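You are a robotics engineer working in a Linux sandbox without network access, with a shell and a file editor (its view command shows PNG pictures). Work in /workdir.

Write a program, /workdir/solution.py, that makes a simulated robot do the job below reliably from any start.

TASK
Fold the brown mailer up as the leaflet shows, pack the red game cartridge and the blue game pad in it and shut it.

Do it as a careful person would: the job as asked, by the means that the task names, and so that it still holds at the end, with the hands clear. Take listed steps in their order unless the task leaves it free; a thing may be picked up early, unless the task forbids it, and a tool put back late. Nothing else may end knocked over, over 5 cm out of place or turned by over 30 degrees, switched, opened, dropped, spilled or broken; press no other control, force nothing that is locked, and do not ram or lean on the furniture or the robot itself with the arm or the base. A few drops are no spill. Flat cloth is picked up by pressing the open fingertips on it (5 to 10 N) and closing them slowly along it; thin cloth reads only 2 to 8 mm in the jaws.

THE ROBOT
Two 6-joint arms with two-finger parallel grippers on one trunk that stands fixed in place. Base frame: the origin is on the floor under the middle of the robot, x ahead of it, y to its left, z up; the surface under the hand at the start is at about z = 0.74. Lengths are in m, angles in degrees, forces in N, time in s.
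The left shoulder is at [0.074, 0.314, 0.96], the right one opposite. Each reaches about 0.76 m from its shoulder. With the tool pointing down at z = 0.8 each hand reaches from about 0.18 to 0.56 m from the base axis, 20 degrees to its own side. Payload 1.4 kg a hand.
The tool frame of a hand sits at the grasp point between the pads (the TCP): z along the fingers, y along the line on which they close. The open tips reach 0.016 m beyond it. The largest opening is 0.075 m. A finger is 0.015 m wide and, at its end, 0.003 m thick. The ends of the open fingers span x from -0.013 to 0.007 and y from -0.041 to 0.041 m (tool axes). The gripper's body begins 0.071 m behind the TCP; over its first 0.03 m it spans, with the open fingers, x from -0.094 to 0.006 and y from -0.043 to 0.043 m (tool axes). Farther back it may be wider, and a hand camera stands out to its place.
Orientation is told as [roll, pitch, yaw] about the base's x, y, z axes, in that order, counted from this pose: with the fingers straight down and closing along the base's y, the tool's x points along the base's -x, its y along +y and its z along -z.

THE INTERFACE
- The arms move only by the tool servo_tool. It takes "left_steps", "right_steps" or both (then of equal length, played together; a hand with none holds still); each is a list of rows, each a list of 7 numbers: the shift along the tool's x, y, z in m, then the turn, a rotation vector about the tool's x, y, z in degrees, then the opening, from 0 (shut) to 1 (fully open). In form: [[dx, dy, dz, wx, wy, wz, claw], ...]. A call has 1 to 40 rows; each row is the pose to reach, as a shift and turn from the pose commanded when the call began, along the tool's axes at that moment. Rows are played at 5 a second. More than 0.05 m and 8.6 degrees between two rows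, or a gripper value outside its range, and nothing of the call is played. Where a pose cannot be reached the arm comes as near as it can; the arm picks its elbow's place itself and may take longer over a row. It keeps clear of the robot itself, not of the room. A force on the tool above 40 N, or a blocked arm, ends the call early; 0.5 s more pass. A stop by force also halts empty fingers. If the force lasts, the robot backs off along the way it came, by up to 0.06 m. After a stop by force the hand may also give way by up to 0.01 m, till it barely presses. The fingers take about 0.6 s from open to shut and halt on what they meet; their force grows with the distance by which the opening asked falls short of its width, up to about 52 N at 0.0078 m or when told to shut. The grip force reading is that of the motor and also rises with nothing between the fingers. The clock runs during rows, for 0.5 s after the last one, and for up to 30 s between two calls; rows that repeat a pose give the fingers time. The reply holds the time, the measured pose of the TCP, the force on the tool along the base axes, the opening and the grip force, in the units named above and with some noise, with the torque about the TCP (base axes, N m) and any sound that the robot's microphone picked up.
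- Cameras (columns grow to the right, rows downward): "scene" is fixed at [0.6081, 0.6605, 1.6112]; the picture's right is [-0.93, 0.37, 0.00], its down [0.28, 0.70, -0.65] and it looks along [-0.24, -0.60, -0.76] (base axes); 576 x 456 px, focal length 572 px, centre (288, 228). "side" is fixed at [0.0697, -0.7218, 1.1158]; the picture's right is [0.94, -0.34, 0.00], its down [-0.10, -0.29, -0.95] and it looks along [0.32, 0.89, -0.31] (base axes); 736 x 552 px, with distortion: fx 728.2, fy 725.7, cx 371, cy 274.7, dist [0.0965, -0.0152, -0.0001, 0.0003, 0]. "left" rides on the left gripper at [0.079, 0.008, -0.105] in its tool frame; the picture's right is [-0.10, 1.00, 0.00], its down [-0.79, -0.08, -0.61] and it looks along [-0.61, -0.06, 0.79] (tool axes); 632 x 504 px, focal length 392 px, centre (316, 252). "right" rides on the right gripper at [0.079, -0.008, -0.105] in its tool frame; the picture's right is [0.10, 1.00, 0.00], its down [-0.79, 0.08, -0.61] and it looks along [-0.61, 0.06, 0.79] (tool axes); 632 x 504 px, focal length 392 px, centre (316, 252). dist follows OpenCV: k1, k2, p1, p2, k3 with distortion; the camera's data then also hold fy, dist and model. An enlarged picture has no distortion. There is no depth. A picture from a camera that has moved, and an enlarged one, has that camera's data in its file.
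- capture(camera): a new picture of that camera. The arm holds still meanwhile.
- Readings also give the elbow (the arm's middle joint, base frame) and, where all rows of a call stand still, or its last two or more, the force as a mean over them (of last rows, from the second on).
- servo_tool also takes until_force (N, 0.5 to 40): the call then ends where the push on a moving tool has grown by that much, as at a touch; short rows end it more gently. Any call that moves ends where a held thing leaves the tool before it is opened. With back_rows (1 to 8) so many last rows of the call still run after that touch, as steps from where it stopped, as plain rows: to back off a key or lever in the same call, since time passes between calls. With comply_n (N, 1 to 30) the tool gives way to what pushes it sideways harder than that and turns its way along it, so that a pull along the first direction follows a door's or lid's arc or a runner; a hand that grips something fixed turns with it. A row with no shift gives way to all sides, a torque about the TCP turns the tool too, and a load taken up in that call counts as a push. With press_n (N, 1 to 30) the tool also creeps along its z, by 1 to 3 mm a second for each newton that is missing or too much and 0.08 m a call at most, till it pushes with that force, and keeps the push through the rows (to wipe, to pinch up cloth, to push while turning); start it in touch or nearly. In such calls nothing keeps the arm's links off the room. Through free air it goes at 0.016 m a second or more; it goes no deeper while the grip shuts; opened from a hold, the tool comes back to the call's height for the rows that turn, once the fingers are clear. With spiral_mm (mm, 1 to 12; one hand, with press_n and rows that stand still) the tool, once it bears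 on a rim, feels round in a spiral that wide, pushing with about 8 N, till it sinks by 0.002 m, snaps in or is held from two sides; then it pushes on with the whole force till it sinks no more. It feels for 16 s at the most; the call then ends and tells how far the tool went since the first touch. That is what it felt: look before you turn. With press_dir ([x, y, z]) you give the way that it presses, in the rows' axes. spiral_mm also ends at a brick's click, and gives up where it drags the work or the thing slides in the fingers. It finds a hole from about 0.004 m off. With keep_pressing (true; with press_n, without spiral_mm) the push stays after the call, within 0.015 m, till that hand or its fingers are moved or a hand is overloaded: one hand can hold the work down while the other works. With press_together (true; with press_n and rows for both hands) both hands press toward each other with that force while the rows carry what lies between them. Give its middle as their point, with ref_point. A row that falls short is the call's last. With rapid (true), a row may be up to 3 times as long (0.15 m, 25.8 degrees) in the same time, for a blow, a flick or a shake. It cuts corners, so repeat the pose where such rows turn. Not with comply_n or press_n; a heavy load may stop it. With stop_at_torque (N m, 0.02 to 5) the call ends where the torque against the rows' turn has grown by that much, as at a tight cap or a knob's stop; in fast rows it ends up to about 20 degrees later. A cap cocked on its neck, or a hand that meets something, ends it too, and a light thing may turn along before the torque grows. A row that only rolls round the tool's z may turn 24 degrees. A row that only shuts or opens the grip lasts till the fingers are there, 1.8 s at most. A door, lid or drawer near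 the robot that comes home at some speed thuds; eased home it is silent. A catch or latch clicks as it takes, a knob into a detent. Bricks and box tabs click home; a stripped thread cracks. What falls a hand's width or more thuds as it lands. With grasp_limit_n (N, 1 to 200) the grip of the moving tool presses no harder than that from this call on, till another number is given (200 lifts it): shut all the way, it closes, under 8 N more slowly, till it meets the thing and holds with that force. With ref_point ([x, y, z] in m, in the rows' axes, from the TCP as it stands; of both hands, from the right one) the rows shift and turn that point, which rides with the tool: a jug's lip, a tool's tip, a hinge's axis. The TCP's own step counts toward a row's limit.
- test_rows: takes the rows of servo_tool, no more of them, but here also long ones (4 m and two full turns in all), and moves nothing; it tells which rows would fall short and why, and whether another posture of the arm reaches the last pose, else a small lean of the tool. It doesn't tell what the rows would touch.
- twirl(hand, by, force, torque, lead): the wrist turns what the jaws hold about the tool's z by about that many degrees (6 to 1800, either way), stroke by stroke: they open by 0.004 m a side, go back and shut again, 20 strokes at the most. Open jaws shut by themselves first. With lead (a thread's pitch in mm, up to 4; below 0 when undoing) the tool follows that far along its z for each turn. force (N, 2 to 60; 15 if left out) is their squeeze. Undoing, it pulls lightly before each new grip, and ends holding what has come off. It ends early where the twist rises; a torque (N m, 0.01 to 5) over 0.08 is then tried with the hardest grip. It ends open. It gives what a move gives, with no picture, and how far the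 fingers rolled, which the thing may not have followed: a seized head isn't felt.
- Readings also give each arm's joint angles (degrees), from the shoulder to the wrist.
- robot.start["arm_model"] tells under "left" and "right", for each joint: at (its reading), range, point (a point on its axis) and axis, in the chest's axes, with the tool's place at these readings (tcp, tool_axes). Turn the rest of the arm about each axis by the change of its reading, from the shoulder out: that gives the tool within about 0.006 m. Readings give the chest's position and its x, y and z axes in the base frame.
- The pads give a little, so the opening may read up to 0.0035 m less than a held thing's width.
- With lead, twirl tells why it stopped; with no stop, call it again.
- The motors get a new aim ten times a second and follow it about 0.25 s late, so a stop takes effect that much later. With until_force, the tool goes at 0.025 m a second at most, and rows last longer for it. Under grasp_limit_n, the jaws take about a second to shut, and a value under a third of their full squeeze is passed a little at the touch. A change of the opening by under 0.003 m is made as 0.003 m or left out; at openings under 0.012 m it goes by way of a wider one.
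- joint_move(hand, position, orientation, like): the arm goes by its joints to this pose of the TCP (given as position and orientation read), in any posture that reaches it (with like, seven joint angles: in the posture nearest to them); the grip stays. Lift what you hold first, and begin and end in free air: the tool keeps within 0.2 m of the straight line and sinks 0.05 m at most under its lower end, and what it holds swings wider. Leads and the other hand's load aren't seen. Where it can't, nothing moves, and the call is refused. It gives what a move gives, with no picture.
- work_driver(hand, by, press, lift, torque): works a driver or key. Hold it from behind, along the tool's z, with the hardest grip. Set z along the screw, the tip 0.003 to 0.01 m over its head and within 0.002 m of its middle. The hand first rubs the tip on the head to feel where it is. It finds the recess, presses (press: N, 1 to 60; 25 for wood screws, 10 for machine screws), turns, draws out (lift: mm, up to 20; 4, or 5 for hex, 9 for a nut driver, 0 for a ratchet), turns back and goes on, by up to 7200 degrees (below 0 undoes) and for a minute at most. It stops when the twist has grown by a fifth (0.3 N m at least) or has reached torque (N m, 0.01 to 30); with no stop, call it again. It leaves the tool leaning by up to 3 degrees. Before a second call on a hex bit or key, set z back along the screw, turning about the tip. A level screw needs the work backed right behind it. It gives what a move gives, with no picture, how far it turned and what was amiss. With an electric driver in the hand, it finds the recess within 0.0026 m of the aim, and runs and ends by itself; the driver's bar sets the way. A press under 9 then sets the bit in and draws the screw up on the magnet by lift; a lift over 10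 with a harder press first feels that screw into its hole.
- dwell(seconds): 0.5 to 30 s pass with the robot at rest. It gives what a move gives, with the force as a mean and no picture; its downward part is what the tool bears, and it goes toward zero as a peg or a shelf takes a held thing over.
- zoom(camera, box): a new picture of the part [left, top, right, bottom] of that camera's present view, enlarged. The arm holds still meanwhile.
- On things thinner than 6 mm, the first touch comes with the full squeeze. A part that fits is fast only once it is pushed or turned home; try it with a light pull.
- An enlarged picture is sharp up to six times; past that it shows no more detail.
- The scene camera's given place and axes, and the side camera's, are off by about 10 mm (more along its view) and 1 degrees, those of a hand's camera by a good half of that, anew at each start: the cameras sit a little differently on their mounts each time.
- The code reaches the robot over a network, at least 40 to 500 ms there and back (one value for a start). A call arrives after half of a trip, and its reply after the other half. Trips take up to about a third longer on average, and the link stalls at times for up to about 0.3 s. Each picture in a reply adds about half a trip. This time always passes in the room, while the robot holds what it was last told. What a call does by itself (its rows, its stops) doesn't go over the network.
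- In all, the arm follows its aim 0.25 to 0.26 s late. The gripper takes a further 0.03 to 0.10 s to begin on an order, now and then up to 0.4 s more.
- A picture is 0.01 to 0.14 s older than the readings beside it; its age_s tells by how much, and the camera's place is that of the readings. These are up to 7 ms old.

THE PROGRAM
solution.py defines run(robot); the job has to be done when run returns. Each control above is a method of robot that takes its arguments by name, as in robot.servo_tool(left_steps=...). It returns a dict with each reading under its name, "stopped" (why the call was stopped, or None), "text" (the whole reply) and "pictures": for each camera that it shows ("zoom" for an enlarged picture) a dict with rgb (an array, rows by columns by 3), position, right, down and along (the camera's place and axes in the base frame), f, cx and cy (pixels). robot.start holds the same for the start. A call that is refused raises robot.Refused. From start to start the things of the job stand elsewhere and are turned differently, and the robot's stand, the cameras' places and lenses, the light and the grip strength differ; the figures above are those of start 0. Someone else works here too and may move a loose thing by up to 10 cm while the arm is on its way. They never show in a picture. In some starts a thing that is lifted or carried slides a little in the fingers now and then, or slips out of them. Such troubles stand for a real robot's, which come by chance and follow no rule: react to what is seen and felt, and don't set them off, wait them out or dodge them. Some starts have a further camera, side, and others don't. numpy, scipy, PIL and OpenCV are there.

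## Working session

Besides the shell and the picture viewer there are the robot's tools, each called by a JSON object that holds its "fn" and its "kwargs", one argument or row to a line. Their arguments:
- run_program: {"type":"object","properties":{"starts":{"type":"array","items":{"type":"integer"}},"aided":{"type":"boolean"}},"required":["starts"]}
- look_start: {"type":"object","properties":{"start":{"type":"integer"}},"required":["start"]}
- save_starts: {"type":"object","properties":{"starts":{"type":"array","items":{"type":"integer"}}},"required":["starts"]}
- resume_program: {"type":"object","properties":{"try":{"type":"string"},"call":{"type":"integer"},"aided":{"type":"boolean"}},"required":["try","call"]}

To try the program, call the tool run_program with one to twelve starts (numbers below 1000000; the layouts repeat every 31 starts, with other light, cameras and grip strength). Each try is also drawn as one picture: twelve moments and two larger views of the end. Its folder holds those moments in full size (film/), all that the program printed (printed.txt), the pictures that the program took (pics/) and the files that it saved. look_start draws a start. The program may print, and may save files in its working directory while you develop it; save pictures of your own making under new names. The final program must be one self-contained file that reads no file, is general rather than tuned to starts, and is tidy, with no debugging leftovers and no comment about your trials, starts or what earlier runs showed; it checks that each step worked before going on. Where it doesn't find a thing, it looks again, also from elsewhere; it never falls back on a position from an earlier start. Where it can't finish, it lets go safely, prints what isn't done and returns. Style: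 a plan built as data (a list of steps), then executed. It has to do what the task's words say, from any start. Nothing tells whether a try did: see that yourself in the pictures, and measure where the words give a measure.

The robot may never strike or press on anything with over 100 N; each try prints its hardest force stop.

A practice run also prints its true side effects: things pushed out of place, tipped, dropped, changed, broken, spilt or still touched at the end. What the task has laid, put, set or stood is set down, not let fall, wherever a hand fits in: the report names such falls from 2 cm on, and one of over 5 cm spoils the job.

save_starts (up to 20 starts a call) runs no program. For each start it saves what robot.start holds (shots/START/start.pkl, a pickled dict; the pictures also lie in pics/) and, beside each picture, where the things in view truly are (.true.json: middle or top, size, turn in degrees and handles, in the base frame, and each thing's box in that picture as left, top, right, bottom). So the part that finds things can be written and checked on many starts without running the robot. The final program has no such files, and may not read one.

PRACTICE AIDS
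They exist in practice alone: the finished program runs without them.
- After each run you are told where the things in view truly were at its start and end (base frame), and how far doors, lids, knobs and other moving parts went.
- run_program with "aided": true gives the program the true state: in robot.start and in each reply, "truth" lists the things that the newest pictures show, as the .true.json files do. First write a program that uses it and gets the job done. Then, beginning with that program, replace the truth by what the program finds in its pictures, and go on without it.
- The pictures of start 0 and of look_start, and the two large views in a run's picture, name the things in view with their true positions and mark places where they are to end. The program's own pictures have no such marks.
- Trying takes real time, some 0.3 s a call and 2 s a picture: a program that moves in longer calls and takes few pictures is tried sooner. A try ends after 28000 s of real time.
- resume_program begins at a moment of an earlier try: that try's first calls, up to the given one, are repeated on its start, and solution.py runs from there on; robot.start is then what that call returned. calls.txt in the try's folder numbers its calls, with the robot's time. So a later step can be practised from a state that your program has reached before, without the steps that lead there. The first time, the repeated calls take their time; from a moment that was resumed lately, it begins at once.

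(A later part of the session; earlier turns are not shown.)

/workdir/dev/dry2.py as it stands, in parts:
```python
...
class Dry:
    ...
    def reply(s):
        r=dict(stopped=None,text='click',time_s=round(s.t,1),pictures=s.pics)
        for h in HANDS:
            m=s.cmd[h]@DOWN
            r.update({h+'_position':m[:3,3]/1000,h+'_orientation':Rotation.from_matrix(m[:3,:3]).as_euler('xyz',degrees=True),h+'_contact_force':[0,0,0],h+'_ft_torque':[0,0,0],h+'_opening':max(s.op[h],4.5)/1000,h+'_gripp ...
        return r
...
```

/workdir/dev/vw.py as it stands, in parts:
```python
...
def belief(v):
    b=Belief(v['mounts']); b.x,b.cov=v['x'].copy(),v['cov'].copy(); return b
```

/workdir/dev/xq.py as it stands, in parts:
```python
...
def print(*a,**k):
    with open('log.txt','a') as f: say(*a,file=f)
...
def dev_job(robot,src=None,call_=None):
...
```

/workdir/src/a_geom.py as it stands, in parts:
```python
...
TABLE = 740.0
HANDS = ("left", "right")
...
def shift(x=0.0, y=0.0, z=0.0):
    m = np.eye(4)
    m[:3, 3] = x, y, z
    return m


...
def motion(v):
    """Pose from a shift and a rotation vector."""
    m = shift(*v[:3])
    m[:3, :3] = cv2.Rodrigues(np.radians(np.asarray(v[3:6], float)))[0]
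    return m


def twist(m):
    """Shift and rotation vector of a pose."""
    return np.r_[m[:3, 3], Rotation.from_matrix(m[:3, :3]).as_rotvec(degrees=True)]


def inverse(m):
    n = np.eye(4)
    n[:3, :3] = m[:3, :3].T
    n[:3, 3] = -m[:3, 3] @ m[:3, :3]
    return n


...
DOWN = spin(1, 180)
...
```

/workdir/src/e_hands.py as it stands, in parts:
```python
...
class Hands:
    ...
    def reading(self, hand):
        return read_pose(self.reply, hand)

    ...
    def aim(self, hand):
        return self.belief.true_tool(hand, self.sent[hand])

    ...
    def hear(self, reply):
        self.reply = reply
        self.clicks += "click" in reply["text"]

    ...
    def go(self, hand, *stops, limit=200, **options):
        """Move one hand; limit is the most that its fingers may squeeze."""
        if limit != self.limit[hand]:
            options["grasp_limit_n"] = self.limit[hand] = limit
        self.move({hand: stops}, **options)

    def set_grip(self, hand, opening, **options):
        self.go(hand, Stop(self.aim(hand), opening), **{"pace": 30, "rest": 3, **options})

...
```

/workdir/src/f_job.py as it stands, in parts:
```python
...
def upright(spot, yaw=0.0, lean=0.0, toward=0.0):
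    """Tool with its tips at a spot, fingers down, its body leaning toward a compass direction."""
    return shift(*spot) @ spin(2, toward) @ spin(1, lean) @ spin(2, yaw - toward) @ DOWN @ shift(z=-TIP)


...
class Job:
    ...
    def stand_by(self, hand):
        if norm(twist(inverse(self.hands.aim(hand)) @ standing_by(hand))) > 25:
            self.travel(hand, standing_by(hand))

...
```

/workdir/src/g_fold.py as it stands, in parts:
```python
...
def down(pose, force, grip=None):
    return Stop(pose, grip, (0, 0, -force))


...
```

```bash
cd /workdir; cat dev/xq.py dev/y1.py dev/mk.py dev/lg.sh dev/ed.py
```

```text
from j_plan import *
import pickle, os, time, json
say=print
def print(*a,**k):
    with open('log.txt','a') as f: say(*a,file=f)
np.set_printoptions(precision=1, suppress=True, linewidth=220)
TN={'front wall':'front','back wall':'back','tuck flap':'flap','left lid wing':'left wing','right lid wing':'right wing'}
def short(n): return ''.join(w[0].upper() if w in('left','right') else w[:3] for w in n.split())
class Spy:
    def __init__(s,robot,n=0):
        s.r=robot; s.start=robot.start; s.Refused=robot.Refused; s.n=s.n0=n; s.ang={}; s.things={}; s.t=0; s.note(robot.start)
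    def note(s,r):
        s.fresh=set(); s.t=r.get('time_s',s.t)
        for t in r.get('truth',[]):
            if 'now' in t:
                if t['name'].startswith('brown mailer'): k=TN.get(t['name'][13:],t['name'][13:]); s.ang[k]=t['now']; s.fresh.add(k)
            else: s.things[t['name']]=t; s.fresh.add(t['name'])
        snd=[l for l in r.get('text','').split('\n') if l.strip() and not re.match(r'time_s|(left|right)_(mean|pos|ori|con|ft_|ope|gri|joi|elb)|chest|(left|right) joints allow|truth|taken|Picture|picture',l)]
        if snd and s.n>s.n0: print('   TEXT',s.n,[l[:200] for l in snd])
    def __getattr__(s,k):
        f=getattr(s.r,k)
        def g(*a,**kw):
            r=f(*a,**kw); s.n+=1; s.note(r); return r
        return g
    def pose(s):
        t=s.things.get('brown mailer'); return t and np.array([t['centre'][0]*1000,t['centre'][1]*1000,t['yaw']])
def pd(a,b): d=a-b; d[2]=wrap(d[2]); return d
class Dev(Worker):
    last={}; teach=False; offset=None; looks=0
    def note(j,h,tag,K=None,pt=(0,0,TIP)):
        a=j.robot.ang; t=j.robot.things.get('brown mailer'); s=''
        if K is not None:
            P,F=j.hands.bearing(h); p=place(inverse(K)@P,pt); F=F@K[:3,:3]; b=atan2(p[2],p[0])
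            s=f'r{np.hypot(p[0],p[2]):.0f} b{b:.0f} y{p[1]:.0f} Fr{F[0]*cos(b)+F[2]*sin(b):.1f} Ft{F[2]*cos(b)-F[0]*sin(b):.1f} '
        if t: a={**a,'x':t['centre'][0]*1000,'y':t['centre'][1]*1000,'yaw':t['yaw'],'tilt':t['tilt']}
        ch={k:v for k,v in a.items() if abs(v-j.last.get(k,0))>0.9}; j.last={**j.last,**ch}
        print(f'  #{j.robot.n} {tag} {s}op{j.hands.opening(h):.1f} |',' '.join(f'{short(k)} {v:g}' for k,v in ch.items()))
    def view(j,camera):
        v=super().view(camera); fi=v.find_item; spy=j.robot
        pickle.dump(dict(n=spy.n,hand=camera,camera=v.camera,cast=j.casts[camera],arms=np.packbits(v.arms),reading=j.hands.reading(camera) if camera in HANDS else None,x=j.belief.x.copy(),cov=j.belief.cov.astype('f8'),mounts=j.belief.mounts,ang=dict(spy.ang),fresh=spy.fresh,things=spy.things,offset=j.offset,step=j.step),open(f'view{spy.n:03d}.pkl','wb'))
        def logged(item):
            v.last=None; w=fi(item); t=spy.things.get(item.name)
            print(f'  item#{spy.n} {camera} {item.name[:3]}',v.last and np.array(v.last),None if w is None else w[:2,3],'' if w is None or not t else f'err {np.r_[w[:2,3]-np.multiply(t["centre"][:2],1000),wrap(2*(atan2(w[1,0],w[0,0])-t["yaw"]-90))/2]}')
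            return w
        v.find_item=logged
        return v
    def hook(j):
        see=j.belief.see
        def logged(view,hand,reading,doubtful=()):
            b,spy=j.belief,j.robot; x0=b.x.copy(); q=see(view,hand,reading,doubtful); j.looks+=1
            open(f'see{spy.n:03d}.json','w').write(json.dumps(list(doubtful)))
            tp=spy.pose(); e=None if tp is None or 'brown mailer' not in spy.fresh else pd(b.x[:3],tp)
            ok=bool(q and q>FITS); s=''
            for c in CREASES:
                bad=c in spy.fresh and abs(b.angle(c)-spy.ang[c])>5
                if c in doubtful or bad: s+=f' {short(c)} {x0[crease_index(c)]:.0f}>{b.angle(c):.0f}~{b.doubt(c):.1f}({spy.ang.get(c)}{"" if c in spy.fresh else "?"}){"!" if bad else ""}'
                if bad and j.teach and (ok or c not in doubtful) and abs(b.angle(c)-spy.ang[c])>8: b.expect(c,spy.ang[c],1)
            if e is not None and ok:
                if j.offset is not None and j.step>0 and (norm((e-j.offset)[:2])>4.5 or abs((e-j.offset)[2])>2.5):
                    s+=' POSE!'
                    if j.teach: b.x[:3]=b.x[:3]-e+j.offset
                else: j.offset=e if j.offset is None or j.step==0 else 0.7*j.offset+0.3*e
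            print(f'  see#{spy.n} {hand[0]} q{q and round(q,2)} d{b.x[:3]-x0[:3]} e{e}{s}')
            return q
        j.belief.see=logged
    def state(j):
        s=j.robot; t=s.things.get('brown mailer')
        return f'{t and s.pose()} '+' '.join(f'{short(k)} {v:.0f}{"" if k in s.fresh else "?"}' for k,v in s.ang.items() if abs(v)>1.5)
    def save(j):
        s=j.robot
        pickle.dump(dict(job=dict(casts=j.casts,edge=j.edge,worker=j.worker,home=j.home,locked=j.locked,leeway=2.0,offset=j.offset,step=j.step),hold=j.hold and tuple(j.hold),holding=[k for k,p in enumerate(PLAN) if p.hold is j.holding][0],places={k.name:v for k,v in j.places.items()},
            lens={h:{**s.start['pictures'][h],'rgb':np.zeros((504,632,1),np.uint8)} for h in HANDS},mounts=j.belief.mounts,x=j.belief.x,cov=j.belief.cov,sent=j.hands.sent,grip=j.hands.grip,reply={k:v for k,v in j.hands.reply.items() if k not in('pictures','truth')},ang=s.ang,things=s.things),open(f'ck{s.n}.pkl','wb'))
def dev_job(robot,src=None,call_=None):
    spy=Spy(robot,call_ or 0)
    if src:
        ck=pickle.load(open(f'/workdir/runs/{src}/ck{call_}.pkl','rb'))
        spy.start={**ck['reply'],'pictures':ck['lens']}
        j=Dev.__new__(Dev); j.__dict__.update(ck['job']); j.hold=ck['hold'] and Hold(*ck['hold']); j.holding=PLAN[ck['holding']].hold; j.carried=None
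        j.places={i:ck['places'][i.name] for i in (CARTRIDGE,PAD) if i.name in ck['places']}
        j.robot=spy; j.belief=Belief(ck['mounts']); j.belief.x,j.belief.cov=ck['x'],ck['cov']
        j.hands=Hands(spy,j.belief); j.hands.sent,j.hands.grip=ck['sent'],ck['grip']; spy.ang={**ck['ang'],**spy.ang}; spy.things={**ck['things'],**spy.things}
    else: j=Dev(spy); j.step=0
    j.hook(); return j
def play(j,until=99,most=4):
    t0=time.process_time(); end='ok'
    try:
        while j.step<min(until,len(PLAN)):
            j.carry_out(PLAN[j.step]); j.step+=1; j.save()
            print(f'== {j.step-1} {PLAN[j.step-1].name} ck{j.robot.n} t={j.robot.t:.0f} cpu={time.process_time()-t0:.0f}',j.state(),f'edge {j.edge}'*(j.step==1),flush=True)
        if j.step==len(PLAN): j.withdraw(); j.hands.snap('scene')
    except Exception as e:
        import traceback; end=f'FAILED {PLAN[min(j.step,len(PLAN)-1)].name}: {e!r}'
        if not isinstance(e,Trouble): print(traceback.format_exc())
    print('END',end,j.step,j.state()); say(end[:70],j.step)
from xq import *
def run(robot):
    j=dev_job(robot); j.teach=False; j.patience=3; play(j)
#!/usr/bin/env python3
"""mk.py [extra dev files]: src/*.py + extras -> solution.py"""
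import sys,glob,re,py_compile
parts=sorted(glob.glob('/workdir/src/[a-y]_*.py'))+(['/workdir/dev/'+f for f in sys.argv[1:]] if sys.argv[1:] else glob.glob('/workdir/src/z_*.py'))
out='\n\n'.join(re.sub(r'^from ([a-z]_\w+|xp|xq|x\w+lib) import \*\n+','',open(f).read(),flags=re.M) for f in parts)
if not sys.argv[1:]: out=''.join(l for l in out.splitlines(True) if not l.rstrip().endswith('# dev'))
open('/workdir/solution.py','w').write(out); py_compile.compile('/workdir/solution.py',doraise=True); print(len(out.splitlines()),'lines')
#!/bin/bash
# lg.sh RUN START STEP [width] [grep]: log of one step
awk -v k=$3 'BEGIN{on=(k==0)} on{print} /^== /{on=($2==k-1)}' /workdir/runs/$1_start$2/log.txt | grep -E "${5:-.}" | sed 's/array//g; s/  */ /g; s/\[ /[/g' | cut -c1-${4:-170}
def sub(p,*pairs):
    s=open(p).read()
    for a,b in zip(pairs[::2],pairs[1::2]):
        assert s.count(a)==1,(p,a,s.count(a)); s=s.replace(a,b)
    open(p,'w').write(s)
def cut(p,a,b,new):
    s=open(p).read(); i=s.index(a); j=s.index(b,i) if b else len(s); open(p,'w').write(s[:i]+new+s[j:])
```

```bash
cd /workdir; cp -r src /tmp/src_ctx10; grep -v "stops so far" runs/055_start37/log.txt | sed 's/array//g; s/  */ /g' | cut -c1-230 | tail -42; tail -40 runs/055_start37/calls.txt | cut -c1-150
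```

```text
 see#13 l q1.0 d[15.7 -5.2 -0.4] e[-1.7 -2.7 -1.4]
 see#15 l q0.99 d[ 0.5 0.9 -0. ] e[-1.1 -1.8 -1.5]
 see#18 r q0.94 d[7.1 4.5 0.9] e[ 5.9 2.7 -0.5]
 see#20 r q1.0 d[ 0.1 -1.6 0.3] e[ 6. 1.2 -0.2]
== 0 find the mailer ck21 t=46 cpu=5 [ 382. -158. -97.] edge 218.0
 item#22 scene red None None 
 item#24 left red None None 
 item#26 left red [ 0.4 -0.1] [493.1 55.6] err [ 4.1 1.6 -0.1]
 item#28 left red [ 0.4 -0. ] [494.8 56.9] err [ 5.8 2.9 -0.7]
 #32 picked [-0.4 -0.8 2.5 0.2 -0. 0.2] op52.9 | x 382 y -158 yaw -97
 #36 put [-0.5 -0.3 0.2 -0. -0.1 -0.1] op52.9 | 
 item#39 left red [ 0.4 -0.3] [500.8 341. ] err [ 1.8 5. -0.9]
== 1 clear the cartridge away ck40 t=88 cpu=7 [ 382. -158. -97.] 
 item#41 scene blu [0.7 0.7] [ 488.2 -358.9] err [15.2 9.1 -1.5]
 item#43 right blu [0.5 0.5] [ 478.9 -370.9] err [ 5.9 -2.9 0.8]
 item#45 right blu [0.6 0.5] [ 478.9 -371.5] err [ 5.9 -3.5 0.6]
 #52 picked [ 1.6 1.4 1.9 -0.1 0.2 0.1] op47.0 | 
 #55 put [ 0.2 2.1 -0.2 -0.2 0. -0.1] op47.0 | 
 item#58 right blu [0.5 0.5] [ 500.5 -379.1] err [ 5.5 -3.1 -0. ]
== 2 clear the pad away ck59 t=120 cpu=8 [ 382. -158. -97.] 
 see#64 l q0.99 d[-0.1 0. 0.1] e[ 5.9 1.2 -0.1]
lay the blank across: stopped in row 33 (right hand): the force on the tool passed its limit at 40 N (the readings are from after the stop)
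 see#74 l q0.15 d[0. 0. 0.] e[ 30.9 -113.8 61.9]
 see#76 l q0.04 d[0. 0. 0.] e[ 30.9 -113.8 61.9]
 see#78 l q0.06 d[0. 0. 0.] e[ 30.9 -113.8 61.9]
 see#80 l q0.14 d[0. 0. 0.] e[ 30.9 -113.8 61.9]
 see#82 l q0.12 d[0. 0. 0.] e[ 30.9 -113.8 61.9] fro 0>0~7.6(-0.2) bac 0>0~7.6(0.1) lid 0>0~7.6(0.2) fla -0>-0~7.6(0.1) Rbacear 0>0~7.6(0.1) Rfroear -0>-0~7.6(0.0?) Routwal -0>-0~7.6(-0.0) Rwaltop 0>0~7.6(0.0?) Rinnwal 0>0~7.6(0.0
lay the blank across: the mailer does not look as it should
 see#91 l q0.25 d[0. 0. 0.] e[ 30.9 -113.8 61.9]
 see#93 l q0.18 d[0. 0. 0.] e[ 30.9 -113.8 61.9]
 see#95 l q0.1 d[0. 0. 0.] e[ 30.9 -113.8 61.9]
 see#97 l q0.16 d[0. 0. 0.] e[ 30.9 -113.8 61.9]
 see#99 l q0.13 d[0. 0. 0.] e[ 30.9 -113.8 61.9] fro 0>0~10.7(-0.2) bac 0>0~10.7(0.1) lid 0>0~10.7(0.2) fla -0>-0~10.7(0.1) Rbacear 0>0~10.7(0.1) Rfroear -0>-0~10.7(0.0?) Routwal -0>-0~10.7(-0.0) Rwaltop 0>0~10.7(0.0?) Rinnwal 0>0
lay the blank across: the mailer does not look as it should
END FAILED lay the blank across: Trouble('the mailer does not look as it should') 3 [ 357. -43. -159.] 
60 123.9 s servo_tool
61 128.3 s servo_tool
62 129.6 s servo_tool
63 130.9 s servo_tool
64 131.3 s capture
65 134.5 s servo_tool
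66 141.8 s servo_tool
67 145.9 s servo_tool
68 149.3 s servo_tool
69 153.1 s servo_tool
70 157.5 s servo_tool
71 158.8 s servo_tool
72 160.1 s servo_tool
73 161.4 s servo_tool
74 161.8 s capture
75 165.4 s servo_tool
76 165.8 s capture
77 175.1 s servo_tool
78 175.5 s capture
79 179.8 s servo_tool
80 180.2 s capture
81 183.6 s servo_tool
82 183.9 s capture
83 193.4 s servo_tool
84 194.5 s servo_tool
85 196.0 s servo_tool
86 199.4 s servo_tool
87 203.2 s servo_tool
88 207.6 s servo_tool
89 208.9 s servo_tool
90 210.2 s servo_tool
91 210.6 s capture
92 214.3 s servo_tool
93 214.7 s capture
94 224.1 s servo_tool
95 224.4 s capture
96 228.3 s servo_tool
97 228.7 s capture
98 231.8 s servo_tool
99 232.2 s capture
```

```bash
cd /workdir; cat runs/055_start*/log.txt | grep TEXT | sed 's/[0-9][0-9]*\.[0-9]*/N/g; s/TEXT [0-9]*//; s/row [0-9]*/row K/g; s/rows [0-9]* to [0-9]*/rows K/g' | sed "s/, 'stops so far[^']*'//; s/'stops so far[^']*'//" | sort | uniq -c | sort -rn | cut -c1-330 | head -40
```

```text
     41     ['the right forearm leant on something, up to 5 N']
     23     []
     21     ['the right forearm leant on something, up to 6 N']
     19     ['heard: click']
     16     ["left hand out of reach, approached as far as the arm can: row K (row K: the arm would meet the robot's body; short by N m and N degrees)"]
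     11     ['stopped in row K (right hand): the held thing left the tool; the commanded pose is now the measured one']
      9     ['stopped in row K (left hand): the held thing left the tool; the commanded pose is now the measured one']
      7     ['the right forearm leant on something, up to 7 N']
      6     ["right hand out of reach, approached as far as the arm can: row K (row K: the arm would meet the robot's body; short by N m and N degrees)"]
      5     ['the right forearm leant on something, up to 4 N']
      2     ['heard: click', 'stopped in row K (left hand): the held thing left the tool; the commanded pose is now the measured one']
      1     [, 'stopped in row K (right hand): the force on the tool passed its limit at 40 N (the readings are from after the stop); the commanded pose is now the measured one']
      1     [, 'stopped in row K (left hand): the force on the tool passed its limit at 44 N (the readings are from after the stop); the commanded pose is now the measured one']
      1     [, 'stopped in row K (left hand): the force on the tool passed its limit at 40 N (the readings are from after the stop); the commanded pose is now the measured one']
      1     ['the left forearm leant on something, up to 10 N']
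      1     ["left hand out of reach, approached as far as the arm can: row K (row K: the arm would meet the robot's body; short by N m and N degrees)", 'heard: click']
```

```bash
cd /workdir; for s in 31 33 35 38 40 44 47 48 54 58 61; do echo "-- $s"; grep -E "slide|click|pressed|curled|up op|out of reach|^fold the (left|right) side" runs/055_start$s/log.txt | grep -v "stops so far" | sed 's/array//g; s/  */ /g' | cut -c1-130 | head -20; done | head -150
```

```text
-- 31
 #242 curled r39 b108 y2 Fr-3.9 Ft1.9 op27.4 | Rwaltop 96.2 Rinnwal 50.5 fro 86.2 x 389 y 0 yaw -91 til 0
 #249 slide 8 0 z19 g34.0 op8.6 | Rwaltop 69.8 Rinnwal 110.3 Routwal 90 lid 0.5
 #250 slide 8 11 z19 g34.1 op8.6 | 
 #251 slide 8 17 z19 g34.0 op8.6 | 
 #252 slide 5 14 z19 g34.2 op8.6 | 
 TEXT 253 ["right hand out of reach, approached as far as the arm can: row 8 (row 8: the arm would meet the robot's body; short by
 #253 slide 12 24 z19 g35.0 op8.6 | 
 #256 up op22.0 | Rinnwal 108.7
 #261 pressed op0.0 | Rinnwal 107.3
fold the right side: the right tab did not click
 #287 curled r52 b101 y7 Fr-5.7 Ft1.8 op27.0 | y 1
 #293 slide 8 0 z23 g9.3 op9.2 | Rinnwal 111 bac 90.2 x 387 yaw -93 til 1
 #294 slide 8 11 z21 g10.5 op9.2 | Rwaltop 74.5 Rinnwal 105.7 bac 89 til 0
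 TEXT 295 ['heard: click']
 #295 slide 8 17 z20 g10.3 op9.4 | Rwaltop 80.7 Rinnwal 99.6 fro 88.3
 #298 up op21.8 | Rinnwal 98.6 yaw -92
 #301 pressed op0.0 | Rwaltop 91.2 Rinnwal 88.1
 #364 curled r36 b113 y-1 Fr-1.6 Ft0.7 op27.7 | Linnwal 51.4 Lwaltop 97.5 Lbacear 89.3 y -4
 TEXT 369 ['heard: click', 'stopped in row 3 (left hand): the held thing left the tool; the commanded pose is now the measured one
 #373 up op21.8 | Linnwal 98.3 Lwaltop 80.9 y -3
-- 33
 #276 curled r38 b108 y1 Fr-3.5 Ft1.7 op27.6 | Rinnwal 46.4 Rwaltop 99.2 Routwal 90.4 fro 86.9
 #283 slide 8 0 z19 g8.2 op9.2 | Rinnwal 110.9 Rwaltop 69.2
 TEXT 284 ['heard: click']
 #284 slide 8 11 z18 g9.4 op9.2 | Rinnwal 99.8 Rwaltop 80.6 fro 88.3
 #287 up op21.7 | Rinnwal 98.8
 TEXT 290 ["right hand out of reach, approached as far as the arm can: row 8 (row 8: the arm would meet the robot's body; short by
 #290 pressed op0.0 | Rinnwal 86.6 Rwaltop 92.7
 #353 curled r37 b108 y-0 Fr-4.0 Ft2.3 op27.8 | Linnwal 46.8 Lwaltop 98.6 Lbacear 89.4 y 2
 #359 slide 8 0 z21 g11.4 op9.0 | Linnwal 111 Lwaltop 69 Loutwal 90 x 378 y 1
 TEXT 360 ['heard: click']
 #360 slide 8 11 z20 g11.4 op9.2 | Linnwal 100.1 Lwaltop 80.3
 #363 up op22.2 | 
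 TEXT 365 ["left hand out of reach, approached as far as the arm can: row 7 (row 7: the arm would meet the robot's body; short by 
fold the left side: the left arm was in its own way
 #395 curled r42 b95 y-3 Fr-1.3 Ft1.0 op27.1 | 
 #399 slide 8 0 z19 g24.8 op9.0 | Linnwal 95.7
 #400 slide 8 11 z20 g24.9 op9.0 | 
 #401 slide 8 17 z20 g24.1 op9.0 | 
 #402 slide 5 14 z20 g24.6 op9.0 | 
 TEXT 403 ["left hand out of reach, approached as far as the arm can: row 8 (row 8: the arm would meet the robot's body; short by 
-- 35
 #307 curled r40 b108 y2 Fr-4.4 Ft2.2 op26.6 | Rbacear 90 Rwaltop 99.1 Rinnwal 43.8 fro 86.6 y 12 yaw -85
 #314 slide 8 0 z18 g34.2 op8.5 | Rwaltop 71.6 Rinnwal 108.6 x 401 y 13
 #315 slide 8 11 z19 g34.2 op8.5 | 
 #316 slide 8 17 z19 g34.3 op8.5 | 
 #317 slide 5 14 z19 g33.9 op8.7 | 
 #318 slide 12 24 z18 g34.1 op8.7 | Rwaltop 72.8 Rinnwal 107.4 y 12
 #321 up op21.7 | Rwaltop 76.7 Rinnwal 102.4
 TEXT 324 ['heard: click']
 #324 pressed op0.0 | Rwaltop 91.1 Rinnwal 88.2 Routwal 89.5 fro 88.6
 #378 curled r37 b111 y-3 Fr-2.1 Ft1.2 op27.3 | Lbacear 89.7 Loutwal 90.2 Linnwal 46.6 Lwaltop 99.1
 #385 slide 8 0 z20 g37.7 op8.5 | Linnwal 110.1 Lwaltop 70 y 9
 #386 slide 8 11 z21 g38.0 op8.5 | 
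 #387 slide 8 17 z22 g38.4 op8.5 | 
 #388 slide 5 14 z21 g38.1 op8.5 | 
 #389 slide 12 24 z19 g37.7 op8.5 | Linnwal 109 Lwaltop 71.2
 #392 up op21.6 | Lwaltop 69.7
 #394 pressed op0.0 | Rwaltop 92 Linnwal 107.9
fold the left side: the left tab did not click
 #422 curled r41 b98 y2 Fr-1.0 Ft0.2 op27.1 | Linnwal 105.3
 #426 slide 8 0 z18 g20.1 op8.9 | Linnwal 111.8 Lwaltop 68.2 y 9
-- 38
 #285 curled r39 b108 y1 Fr-4.3 Ft2.2 op25.6 | Routwal 90.2 Rwaltop 99.1 Rinnwal 48.3
 #292 slide 8 0 z20 g18.9 op9.0 | Rwaltop 69.2 Rinnwal 110.9 x 379
 #293 slide 8 11 z21 g18.8 op9.0 | 
 #294 slide 8 17 z20 g19.7 op9.0 | Rwaltop 78.8 Rinnwal 101.6
 #295 slide 5 14 z19 g19.5 op9.0 | Rwaltop 80 Rinnwal 100.4
 TEXT 296 ['heard: click']
 #296 slide 12 24 z17 g20.1 op9.0 | Rwaltop 82.1 Rinnwal 98.4
 #299 up op22.0 | Rinnwal 96.8
 #302 pressed op0.0 | Rwaltop 94.7 Rinnwal 84.6 y 9
 #360 curled r35 b109 y-2 Fr-2.1 Ft1.4 op25.9 | Lbacear 90 Lwaltop 99.2 Linnwal 50.7 y 6
 #367 slide 8 0 z18 g9.3 op9.0 | Lwaltop 69.2 Linnwal 110.8 fro 88.5
 TEXT 368 ['heard: click']
 #368 slide 8 11 z17 g10.4 op9.4 | Lwaltop 80.6 Linnwal 99.8
 #371 up op22.0 | 
 TEXT 374 ["left hand out of reach, approached as far as the arm can: row 6 (row 6: the arm would meet the robot's body; short by 
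fold the left side: the left arm was in its own way
fold the left side: there is no place to look from
 #425 curled r28 b104 y9 Fr-0.3 Ft0.2 op27.7 | 
 #429 slide 8 0 z17 g8.2 op9.4 | Linnwal 94.2
 #430 slide 8 11 z13 g7.5 op9.4 | 
-- 40
 #244 curled r39 b108 y2 Fr-3.8 Ft2.0 op25.3 | Rbacear 90 Rfroear 90 Rinnwal 47.2 Rwaltop 99.4 fro 88.1 Routwal 90.4 x 387 yaw -85
 #251 slide 8 0 z21 g4.3 op11.3 | Rinnwal 106.3 Rwaltop 70.5 x 386
 #252 slide 8 11 z8 g3.2 op10.6 | Rinnwal 108.3
 #253 slide 8 17 z5 g4.9 op9.4 | Rinnwal 100.7 Rwaltop 79.6 fro 84.8 x 385
 #254 slide 5 14 z5 g4.4 op9.4 | 
 TEXT 255 ["right hand out of reach, approached as far as the arm can: row 11 (row 11: the arm would meet the robot's body; short 
 #255 slide 12 24 z4 g10.0 op9.2 | 
 #258 up op22.1 | y 12
 TEXT 261 ['heard: click']
 #261 pressed op0.0 | Rinnwal 84.5 Rwaltop 94.8 fro 88.5 Routwal 89.5
 #316 curled r36 b112 y-0 Fr-2.3 Ft1.3 op27.4 | Lbacear 90 Lwaltop 99.2 Linnwal 47.8 y 11
 #322 slide 8 0 z21 g46.8 op8.5 | Lwaltop 68.8 Linnwal 111.3 y 10
 TEXT 323 ['heard: click']
 #323 slide 8 11 z18 g9.1 op9.4 | Lwaltop 80.9 Linnwal 99.5
 #326 up op22.0 | Lwaltop 81.9 Linnwal 97.3
 TEXT 330 ["left hand out of reach, approached as far as the arm can: row 8 (row 8: the arm would meet the robot's body; short by 
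 #330 pressed op0.0 | Lwaltop 89.8 Linnwal 89.5
-- 44
 #247 curled r40 b107 y4 Fr-4.5 Ft2.1 op27.4 | fro 87.5 Rwaltop 99.1 Routwal 90.1 Rinnwal 42.6 x 383 yaw -87
 #254 slide 8 0 z20 g18.5 op8.8 | Rwaltop 68.9 Rinnwal 111.2 x 384
 #255 slide 8 11 z21 g19.4 op8.8 | 
 #256 slide 8 17 z21 g19.1 op9.0 | Rwaltop 75.1 Rinnwal 105.1
 #257 slide 5 14 z20 g19.3 op9.0 | Rwaltop 76
 TEXT 258 ['heard: click']
 #258 slide 12 24 z18 g19.6 op9.0 | Rwaltop 81.9 Rinnwal 98.5
 #261 up op22.3 | fro 88.5 Rinnwal 97.2
 #265 pressed op0.0 | Rwaltop 94 Rinnwal 85.4
 #321 curled r33 b113 y0 Fr-0.8 Ft0.9 op27.7 | Linnwal 53 Lwaltop 98 Loutwal 88.8 Lbacear 89.3
 TEXT 325 ['heard: click']
 #325 slide 8 0 z19 g25.3 op8.8 | Linnwal 98.8 Lwaltop 81.6 Loutwal 89.9 x 383
 #328 up op22.3 | Linnwal 97.6
 TEXT 331 ["left hand out of reach, approached as far as the arm can: row 7 (row 7: the arm would meet the robot's body; short by 
 #331 pressed op0.0 | Linnwal 91.9 Lwaltop 87.4
-- 47
 #227 curled r38 b109 y2 Fr-3.5 Ft1.7 op27.5 | Routwal 90.3 Rwaltop 99.2 Rinnwal 44.3 fro 86.9 Lbacear 1.2
 #234 slide 8 0 z18 g17.7 op9.0 | Rwaltop 76.9 Rinnwal 103.4 x 386 yaw -85
 #235 slide 8 11 z19 g18.8 op9.0 | 
 TEXT 236 ['heard: click']
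 #236 slide 8 17 z18 g17.8 op9.0 | Rwaltop 80.3 Rinnwal 100.1 fro 88
 #239 up op21.8 | Rinnwal 98.9 y 12
 #242 pressed op0.0 | Rwaltop 92.4 Rinnwal 86.9
 #298 curled r38 b109 y-1 Fr-3.7 Ft1.9 op27.5 | Lbacear 89.4 Lwaltop 98.7 Linnwal 46.9
 #305 slide 8 0 z20 g7.2 op9.3 | Lwaltop 69.5 Linnwal 110.6 y 9
 TEXT 306 ['heard: click']
 #306 slide 8 11 z18 g7.9 op9.3 | Lwaltop 81.2 Linnwal 99.2
 #309 up op21.8 | Linnwal 97.9
 TEXT 312 ["left hand out of reach, approached as far as the arm can: row 8 (row 8: the arm would meet the robot's body; short by 
 #312 pressed op0.0 | Lwaltop 89.9 Linnwal 89.4
-- 48
 #250 curled r40 b108 y2 Fr-4.5 Ft2.2 op27.8 | Rwaltop 98.1 Rinnwal 46.5 fro 85.7 x 381 y 11 yaw -85
 #257 slide 8 0 z17 g37.2 op8.6 | Rwaltop 70.1 Rinnwal 110 Loutwal 0.9 x 379 y 12 til 0
 #258 slide 8 11 z17 g37.7 op8.6 | 
 #259 slide 8 17 z18 g37.1 op8.6 | 
 #260 slide 5 14 z17 g37.7 op8.6 | 
 TEXT 261 ["right hand out of reach, approached as far as the arm can: row 10 (row 10: the arm would meet the robot's body; short 
 #261 slide 12 24 z17 g37.3 op8.6 | 
 #264 up op21.8 | Rinnwal 108.7
 TEXT 267 ["right hand out of reach, approached as far as the arm can: row 12 (row 12: the arm would meet the robot's body; short 
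 #267 pressed op0.0 | Rinnwal 107.4
fold the right side: the right tab did not click
 #292 curled r50 b100 y4 Fr-4.4 Ft1.4 op26.9 | Rinnwal 105.8
 #298 slide 8 0 z22 g24.5 op9.0 | Rwaltop 72.8 Rinnwal 107.4 y 13
 #299 slide 8 11 z22 g25.0 op9.0 | 
 #300 slide 8 17 z22 g24.7 op9.0 | 
 #301 slide 5 14 z22 g24.7 op9.0 | 
```

```bash
cd /workdir; for s in 33 40 44 47 48; do grep "out of reach" runs/055_start$s/log.txt | sed 's/.*TEXT \([0-9]*\).*can: \(.*\)/\1 \2/' | while read n rest; do echo "$s #$n $rest" | cut -c1-110; awk -v n=$n '$1==n-1{a=$2} $1==n{print "    dur", $2-a}' runs/055_start$s/calls.txt; done; done; grep -n "pressed" runs/055_start35/log.txt | head -3; awk '$1>=323 && $1<=324' runs/055_start35/calls.txt; cat dev/y2.py | head -30
```

```text
33 #290 row 8 (row 8: the arm would meet the robot's body; short by 0.012 m and 2.0 degrees)"]
    dur 2.2
33 #365 row 7 (row 7: the arm would meet the robot's body; short by 0.011 m and 2.0 degrees)"]
    dur 2.1
33 #403 row 8 (row 8: the arm would meet the robot's body; short by 0.004 m and 1.0 degrees)"]
    dur 2.3
33 #409 row 7 (row 7: the arm would meet the robot's body; short by 0.008 m and 2.0 degrees)"]
    dur 2.1
40 #255 row 11 (row 11: the arm would meet the robot's body; short by 0.005 m and 1.0 degrees)"]
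    dur 2.8
40 #330 row 8 (row 8: the arm would meet the robot's body; short by 0.013 m and 3.0 degrees)"]
    dur 2.2
44 #331 row 7 (row 7: the arm would meet the robot's body; short by 0.009 m and 2.0 degrees)"]
    dur 2.1
47 #312 row 8 (row 8: the arm would meet the robot's body; short by 0.013 m and 3.0 degrees)"]
    dur 2.4
48 #261 row 10 (row 10: the arm would meet the robot's body; short by 0.007 m and 1.0 degrees)"]
    dur 2.8
48 #267 row 12 (row 12: the arm would meet the robot's body; short by 0.003 m and 0.0 degrees)"]
    dur 3.2
48 #386 row 6 (row 6: the arm would meet the robot's body; short by 0.009 m and 2.0 degrees)"]
    dur 2
48 #425 row 5 (row 5: the arm would meet the robot's body; short by 0.003 m and 1.0 degrees)"]
    dur 1.8
139:  #324 pressed op0.0 | Rwaltop 91.1 Rinnwal 88.2 Routwal 89.5 fro 88.6
177:  #394 pressed op0.0 | Rwaltop 92 Linnwal 107.9
194:  #435 pressed op0.0 | Linnwal 93.9 Lwaltop 85.3
323 689.3 s servo_tool
324 692.6 s servo_tool
from xq import *
def run(robot):
    j=dev_job(robot); j.belief.x[:3]=(900,0,0); j.edge=400; out=[]; H=j.hands; up=shift(z=110)
    for h in HANDS: j.stand_by(h)
    P=pickle.load(open('/workdir/dev/pairs2.pkl','rb'))
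    for n,g,C in P:
        holder={'fold_flat':'right','raise_back':'right','shut_lid':'right'}.get(n.split(':')[0])
        if not holder: holder=min(HANDS,key=lambda h:-sum(norm((c[h][0]-C[h][0])[:3,3])<12 for m,_,c in P))
        w=OTHER[holder]; want=up@C[holder][0]
        try:
            if norm(twist(inverse(H.sent[holder])@want))>3:
                j.go_round(w,standing_by(w)); j.go_round(holder,j.belief.true_tool(holder,want),C[holder][1])
            row=lambda p:[*(twist(inverse(H.sent[w])@p)/(1e3,1e3,1e3,1,1,1)).tolist(),float(C[w][1]/75)]
            t=robot.test_rows(**{w+'_steps':[row(shift(0,SIDE[w]*100,0)@up@C[w][0])]+[row(shift(0,-SIDE[w]*d,0)@up@C[w][0]) for d in np.arange(-40,81,5)]})['text']
        except (Trouble,robot.Refused) as e: t=str(e)
        out.append((n,g,{holder:(H.sent[holder],C[holder][1]),w:(up@C[w][0],C[w][1]),'w':w},t))
    pickle.dump(out,open('probe.pkl','wb'))
```

```bash
cd /workdir; cat > dev/y4.py <<'EOF'
from xq import *
def run(robot):
    j=dev_job(robot); j.belief.x[:3]=(900,0,0); j.edge=400; H=j.hands
    for h in HANDS: j.stand_by(h)
    def show(tag): print(tag,j.robot.t,[ (twist(inverse(H.sent[h])@H.reading(h))) for h in HANDS],H.reply['left_contact_force'],H.reply['right_opening'],H.reply['right_joint angles'])
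    P=upright((330,420,TABLE))
    H.go('left',shift(z=30)@P,pace=30); H.go('left',down(P,10)); H.set_grip('right',20); show('press')
    for k in range(3):
        want=H.sent['right']@motion(np.array([8,-6,5,2,-1,1])*k)
        r=j.robot.joint_move(hand='right',position=(want[:3,3]/1000).tolist(),orientation=Rotation.from_matrix((want@DOWN)[:3,:3]).as_euler('xyz',degrees=True).tolist(),like=H.reply['right_joint angles'])
        H.hear(r); H.sent['right']=want; show('jm'); print(r['text'][-300:] if k==0 else '')
        H.go('right',shift(0,20,20)@H.aim('right')); show('moved')
        H.go('right',shift(0,-20,-20)@H.aim('right')); show('back')
    H.go('left',shift(z=30)@P); show('up')
EOF
python3 dev/mk.py xq.py y4.py
```

```text
2055 lines
```

{"fn": "run_program", "kwargs": {
  "starts": [0],
  "aided": true
}}

```text
start 0: the program ran to its end; ended at 23 s after 15 calls; force stops 0; side effects: none; picture: runs/056_start0/film.png
truly, at the start (base frame, m): brown mailer middle [0.307, 0.098, 0.741], turned -77.0 degrees; red game cartridge middle [0.547, 0.276, 0.748], turned -61.0 degrees; brown mailer inside top [0.311, 0.098, 0.743], turned -77.0 degrees; blue game pad middle [0.434, -0.257, 0.748], turned 16.0 degrees; brown mailer right front ear middle [0.254, -0.018, 0.741], turned to -0.0 degrees (shut 90.0, open 0.0); brown mailer right inner wall middle [0.345, -0.074, 0.741], turned to -0.0 degrees (shut 90.0, open 0.0); brown mailer right wall top middle [0.338, -0.044, 0.741], turned to -0.0 degrees (shut 90.0, open 0.0); brown mailer right outer wall middle [0.331, -0.012, 0.741], turned to -0.0 degrees (shut 90.0, open 0.0); brown mailer front wall middle [0.231, 0.081, 0.741], turned to 0.0 degrees (shut 90.0, open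 0.0); brown mailer right back ear middle [0.404, 0.016, 0.741], turned to 0.0 degrees (shut 90.0, open 0.0); folded yellow t-shirt middle [0.486, 0.775, 0.771], turned -89.0 degrees; folded yellow t-shirt middle [0.478, 0.767, 0.75], turned -91.0 degrees; brown mailer back wall middle [0.383, 0.115, 0.741], turned to -0.0 degrees (shut 90.0, open 0.0); brown mailer right lid wing middle [0.478, 0.041, 0.741], turned to 0.0 degrees (shut 90.0, open 0.0); brown mailer left inner wall middle [0.268, 0.27, 0.741], turned to -0.0 degrees (shut 90.0, open 0.0); brown mailer left front ear middle [0.21, 0.18, 0.741], turned to -0.0 degrees (shut 90.0, open 0.0)
truly, at the end (base frame, m): brown mailer middle [0.307, 0.098, 0.741], turned -77.0 degrees; red game cartridge middle [0.547, 0.276, 0.748], turned -61.0 degrees; brown mailer inside top [0.311, 0.098, 0.743], turned -77.0 degrees; blue game pad middle [0.434, -0.257, 0.748], turned 16.0 degrees; brown mailer left inner wall middle [0.268, 0.27, 0.741], turned to -0.0 degrees (shut 90.0, open 0.0); brown mailer left wall top middle [0.275, 0.239, 0.741], turned to -0.0 degrees (shut 90.0, open 0.0); brown mailer left back ear middle [0.359, 0.213, 0.741], turned to 0.0 degrees (shut 90.0, open 0.0); brown mailer left outer wall middle [0.282, 0.207, 0.741], turned to -0.0 degrees (shut 90.0, open 0.0); brown mailer left lid wing middle [0.437, 0.222, 0.741], turned to 0.0 degrees (shut 90.0, open 0.0); brown mailer left front ear middle [0.21, 0.18, 0.741], turned to -0.0 degrees (shut 90.0, open 0.0); brown mailer back wall middle [0.383, 0.115, 0.741], turned to -0.0 degrees (shut 90.0, open 0.0); brown mailer lid middle [0.458, 0.131, 0.741], turned to -0.0 degrees (shut 90.0, open 0.0); brown mailer right inner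 wall middle [0.345, -0.074, 0.741], turned to -0.0 degrees (shut 90.0, open 0.0); brown mailer tuck flap middle [0.528, 0.147, 0.741], turned to -0.0 degrees (shut 90.0, open 0.0); brown mailer front wall middle [0.231, 0.081, 0.741], turned to 0.0 degrees (shut 90.0, open 0.0); brown mailer right wall top middle [0.338, -0.044, 0.741], turned to -0.0 degrees (shut 90.0, open 0.0)
truly, parts that move: brown mailer right front ear turns from 90 (shut) to 0 (open) degrees: -0 at the start, -0 to -0 on the way, -0 at the end; brown mailer right inner wall turns from 90 (shut) to 0 (open) degrees: -0 at the start, -0 to -0 on the way, -0 at the end; brown mailer right wall top turns from 90 (shut) to 0 (open) degrees: -0 at the start, -0 to -0 on the way, -0 at the end; brown mailer right outer wall turns from 90 (shut) to 0 (open) degrees: -0 at the start, -0 to -0 on the way, -0 at the end; brown mailer front wall turns from 90 (shut) to 0 (open) degrees: 0 at the start, 0 to 0 on the way, 0 at the end; brown mailer right back ear turns from 90 (shut) to 0 (open) degrees: 0 at the start, 0 to 0 on the way, 0 at the end; brown mailer back wall turns from 90 (shut) to 0 (open) degrees: -0 at the start, -0 to -0 on the way, -0 at the end; brown mailer right lid wing turns from 90 (shut) to 0 (open) degrees: 0 at the start, 0 to 0 on the way, 0 at the end
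```

```bash
cd /workdir; sed 's/array//g; s/  */ /g' runs/056_start0/log.txt | cut -c1-260
```

```text
press 11.3 [([ -2.7, 1.8, -11.1, -0.9, -0.3, -0.2]), ([ 0.4, 0.8, -1.6, 0. , 0. , -0.1])] [-0.3, -0.4, 6.3] 0.0202 [-5.8, 4.0, 0.0, 111.8, 63.6, 90.0, -5.9]
jm 12.1 [([ -2.7, 1.8, -11.1, -0.9, -0.3, -0.3]), ([-0.4, 0.8, -1.4, 0. , -0.2, -0.2])] [-0.4, -0.9, 7.6] 0.0202 [-5.8, 4.0, 0.0, 111.9, 63.3, 90.0, -6.0]
ht_ft_torque: [0.02, 0.02, 0.01]
right_opening: 0.0202
right_gripper_force: 0.1
right_joint angles: [-5.8, 4.0, 0.0, 111.9, 63.3, 90.0, -6.0]
right_elbow: [0.0979, -0.304, 1.2231]
chest position: [-0.0001, -0.0001, 0.9599]
chest axes: [[1.0, 0.0, 0.0001], [0.0, 1.0, 0.0001], [-0.0001, -0.0001, 1.0]]
moved 13.4 [([ -2.7, 1.8, -11.1, -0.9, -0.3, -0.2]), ([ 1.2, 0.9, 1.9, -0. , 0.2, -0. ])] [-0.2, -0.2, 7.4] 0.0202 [-1.9, 3.0, 0.0, 109.1, 67.5, 90.0, -1.8]
back 14.8 [([ -2.7, 1.8, -11.1, -0.9, -0.3, -0.2]), ([ 0.2, 1.5, -1. , 0. , -0.3, 0. ])] [-0.6, -0.3, 7.3] 0.0202 [-5.7, 3.7, 0.0, 112.1, 63.2, 90.0, -5.7]
jm 15.6 [([ -2.8, 1.8, -11.1, -0.9, -0.2, -0.2]), ([-0.5, 1.1, 0.6, -0.3, 0.3, -0.5])] [-0.5, -1.4, 6.2] 0.0202 [-6.3, 2.1, 0.0, 115.3, 61.0, 91.7, -5.8]

moved 17.0 [([ -2.7, 1.8, -11.1, -0.9, -0.2, -0.2]), ([ 0.6, -0.5, 2. , -0.2, 0.4, -0.2])] [-0.8, -1.8, 6.4] 0.0202 [-2.5, 0.9, 0.0, 112.4, 65.5, 91.8, -1.7]
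back 18.3 [([ -2.7, 1.9, -11.1, -0.9, -0.2, -0.2]), ([-0.5, 0.3, -1. , -0.1, -0.4, 0. ])] [-0.4, -1.1, 7.3] 0.0202 [-6.4, 1.4, 0.0, 115.6, 60.8, 91.8, -5.4]
jm 19.2 [([ -2.7, 1.8, -11.1, -0.9, -0.2, -0.2]), ([-0.9, 0.6, -0.2, -0.4, 0.1, -0.4])] [-0.6, -1.1, 8.0] 0.0202 [-7.4, -2.7, 0.0, 122.2, 56.5, 95.3, -4.9]

moved 20.5 [([ -2.7, 1.9, -11.1, -0.9, -0.2, -0.2]), ([ 1.3, 0.2, 1.5, -0.3, 0.3, -0.1])] [-1.1, -1.0, 7.3] 0.0202 [-3.1, -4.3, 0.0, 119.4, 61.4, 95.6, -0.2]
back 21.9 [([ -2.7, 1.9, -11.1, -0.9, -0.2, -0.2]), ([-0.3, 0.1, -1.5, -0.1, -0.2, -0. ])] [-0.4, -1.2, 7.2] 0.0202 [-7.4, -3.1, 0.0, 122.3, 56.5, 95.5, -4.6]
up 23.5 [([ 1.1, -1.2, 2.3, -0.1, 0.3, 0.1]), ([-0.4, 0.2, -1.5, -0.1, -0.2, -0. ])] [0.2, 0.0, -0.2] 0.0202 [-7.3, -3.1, 0.0, 122.3, 56.5, 95.5, -4.5]
```

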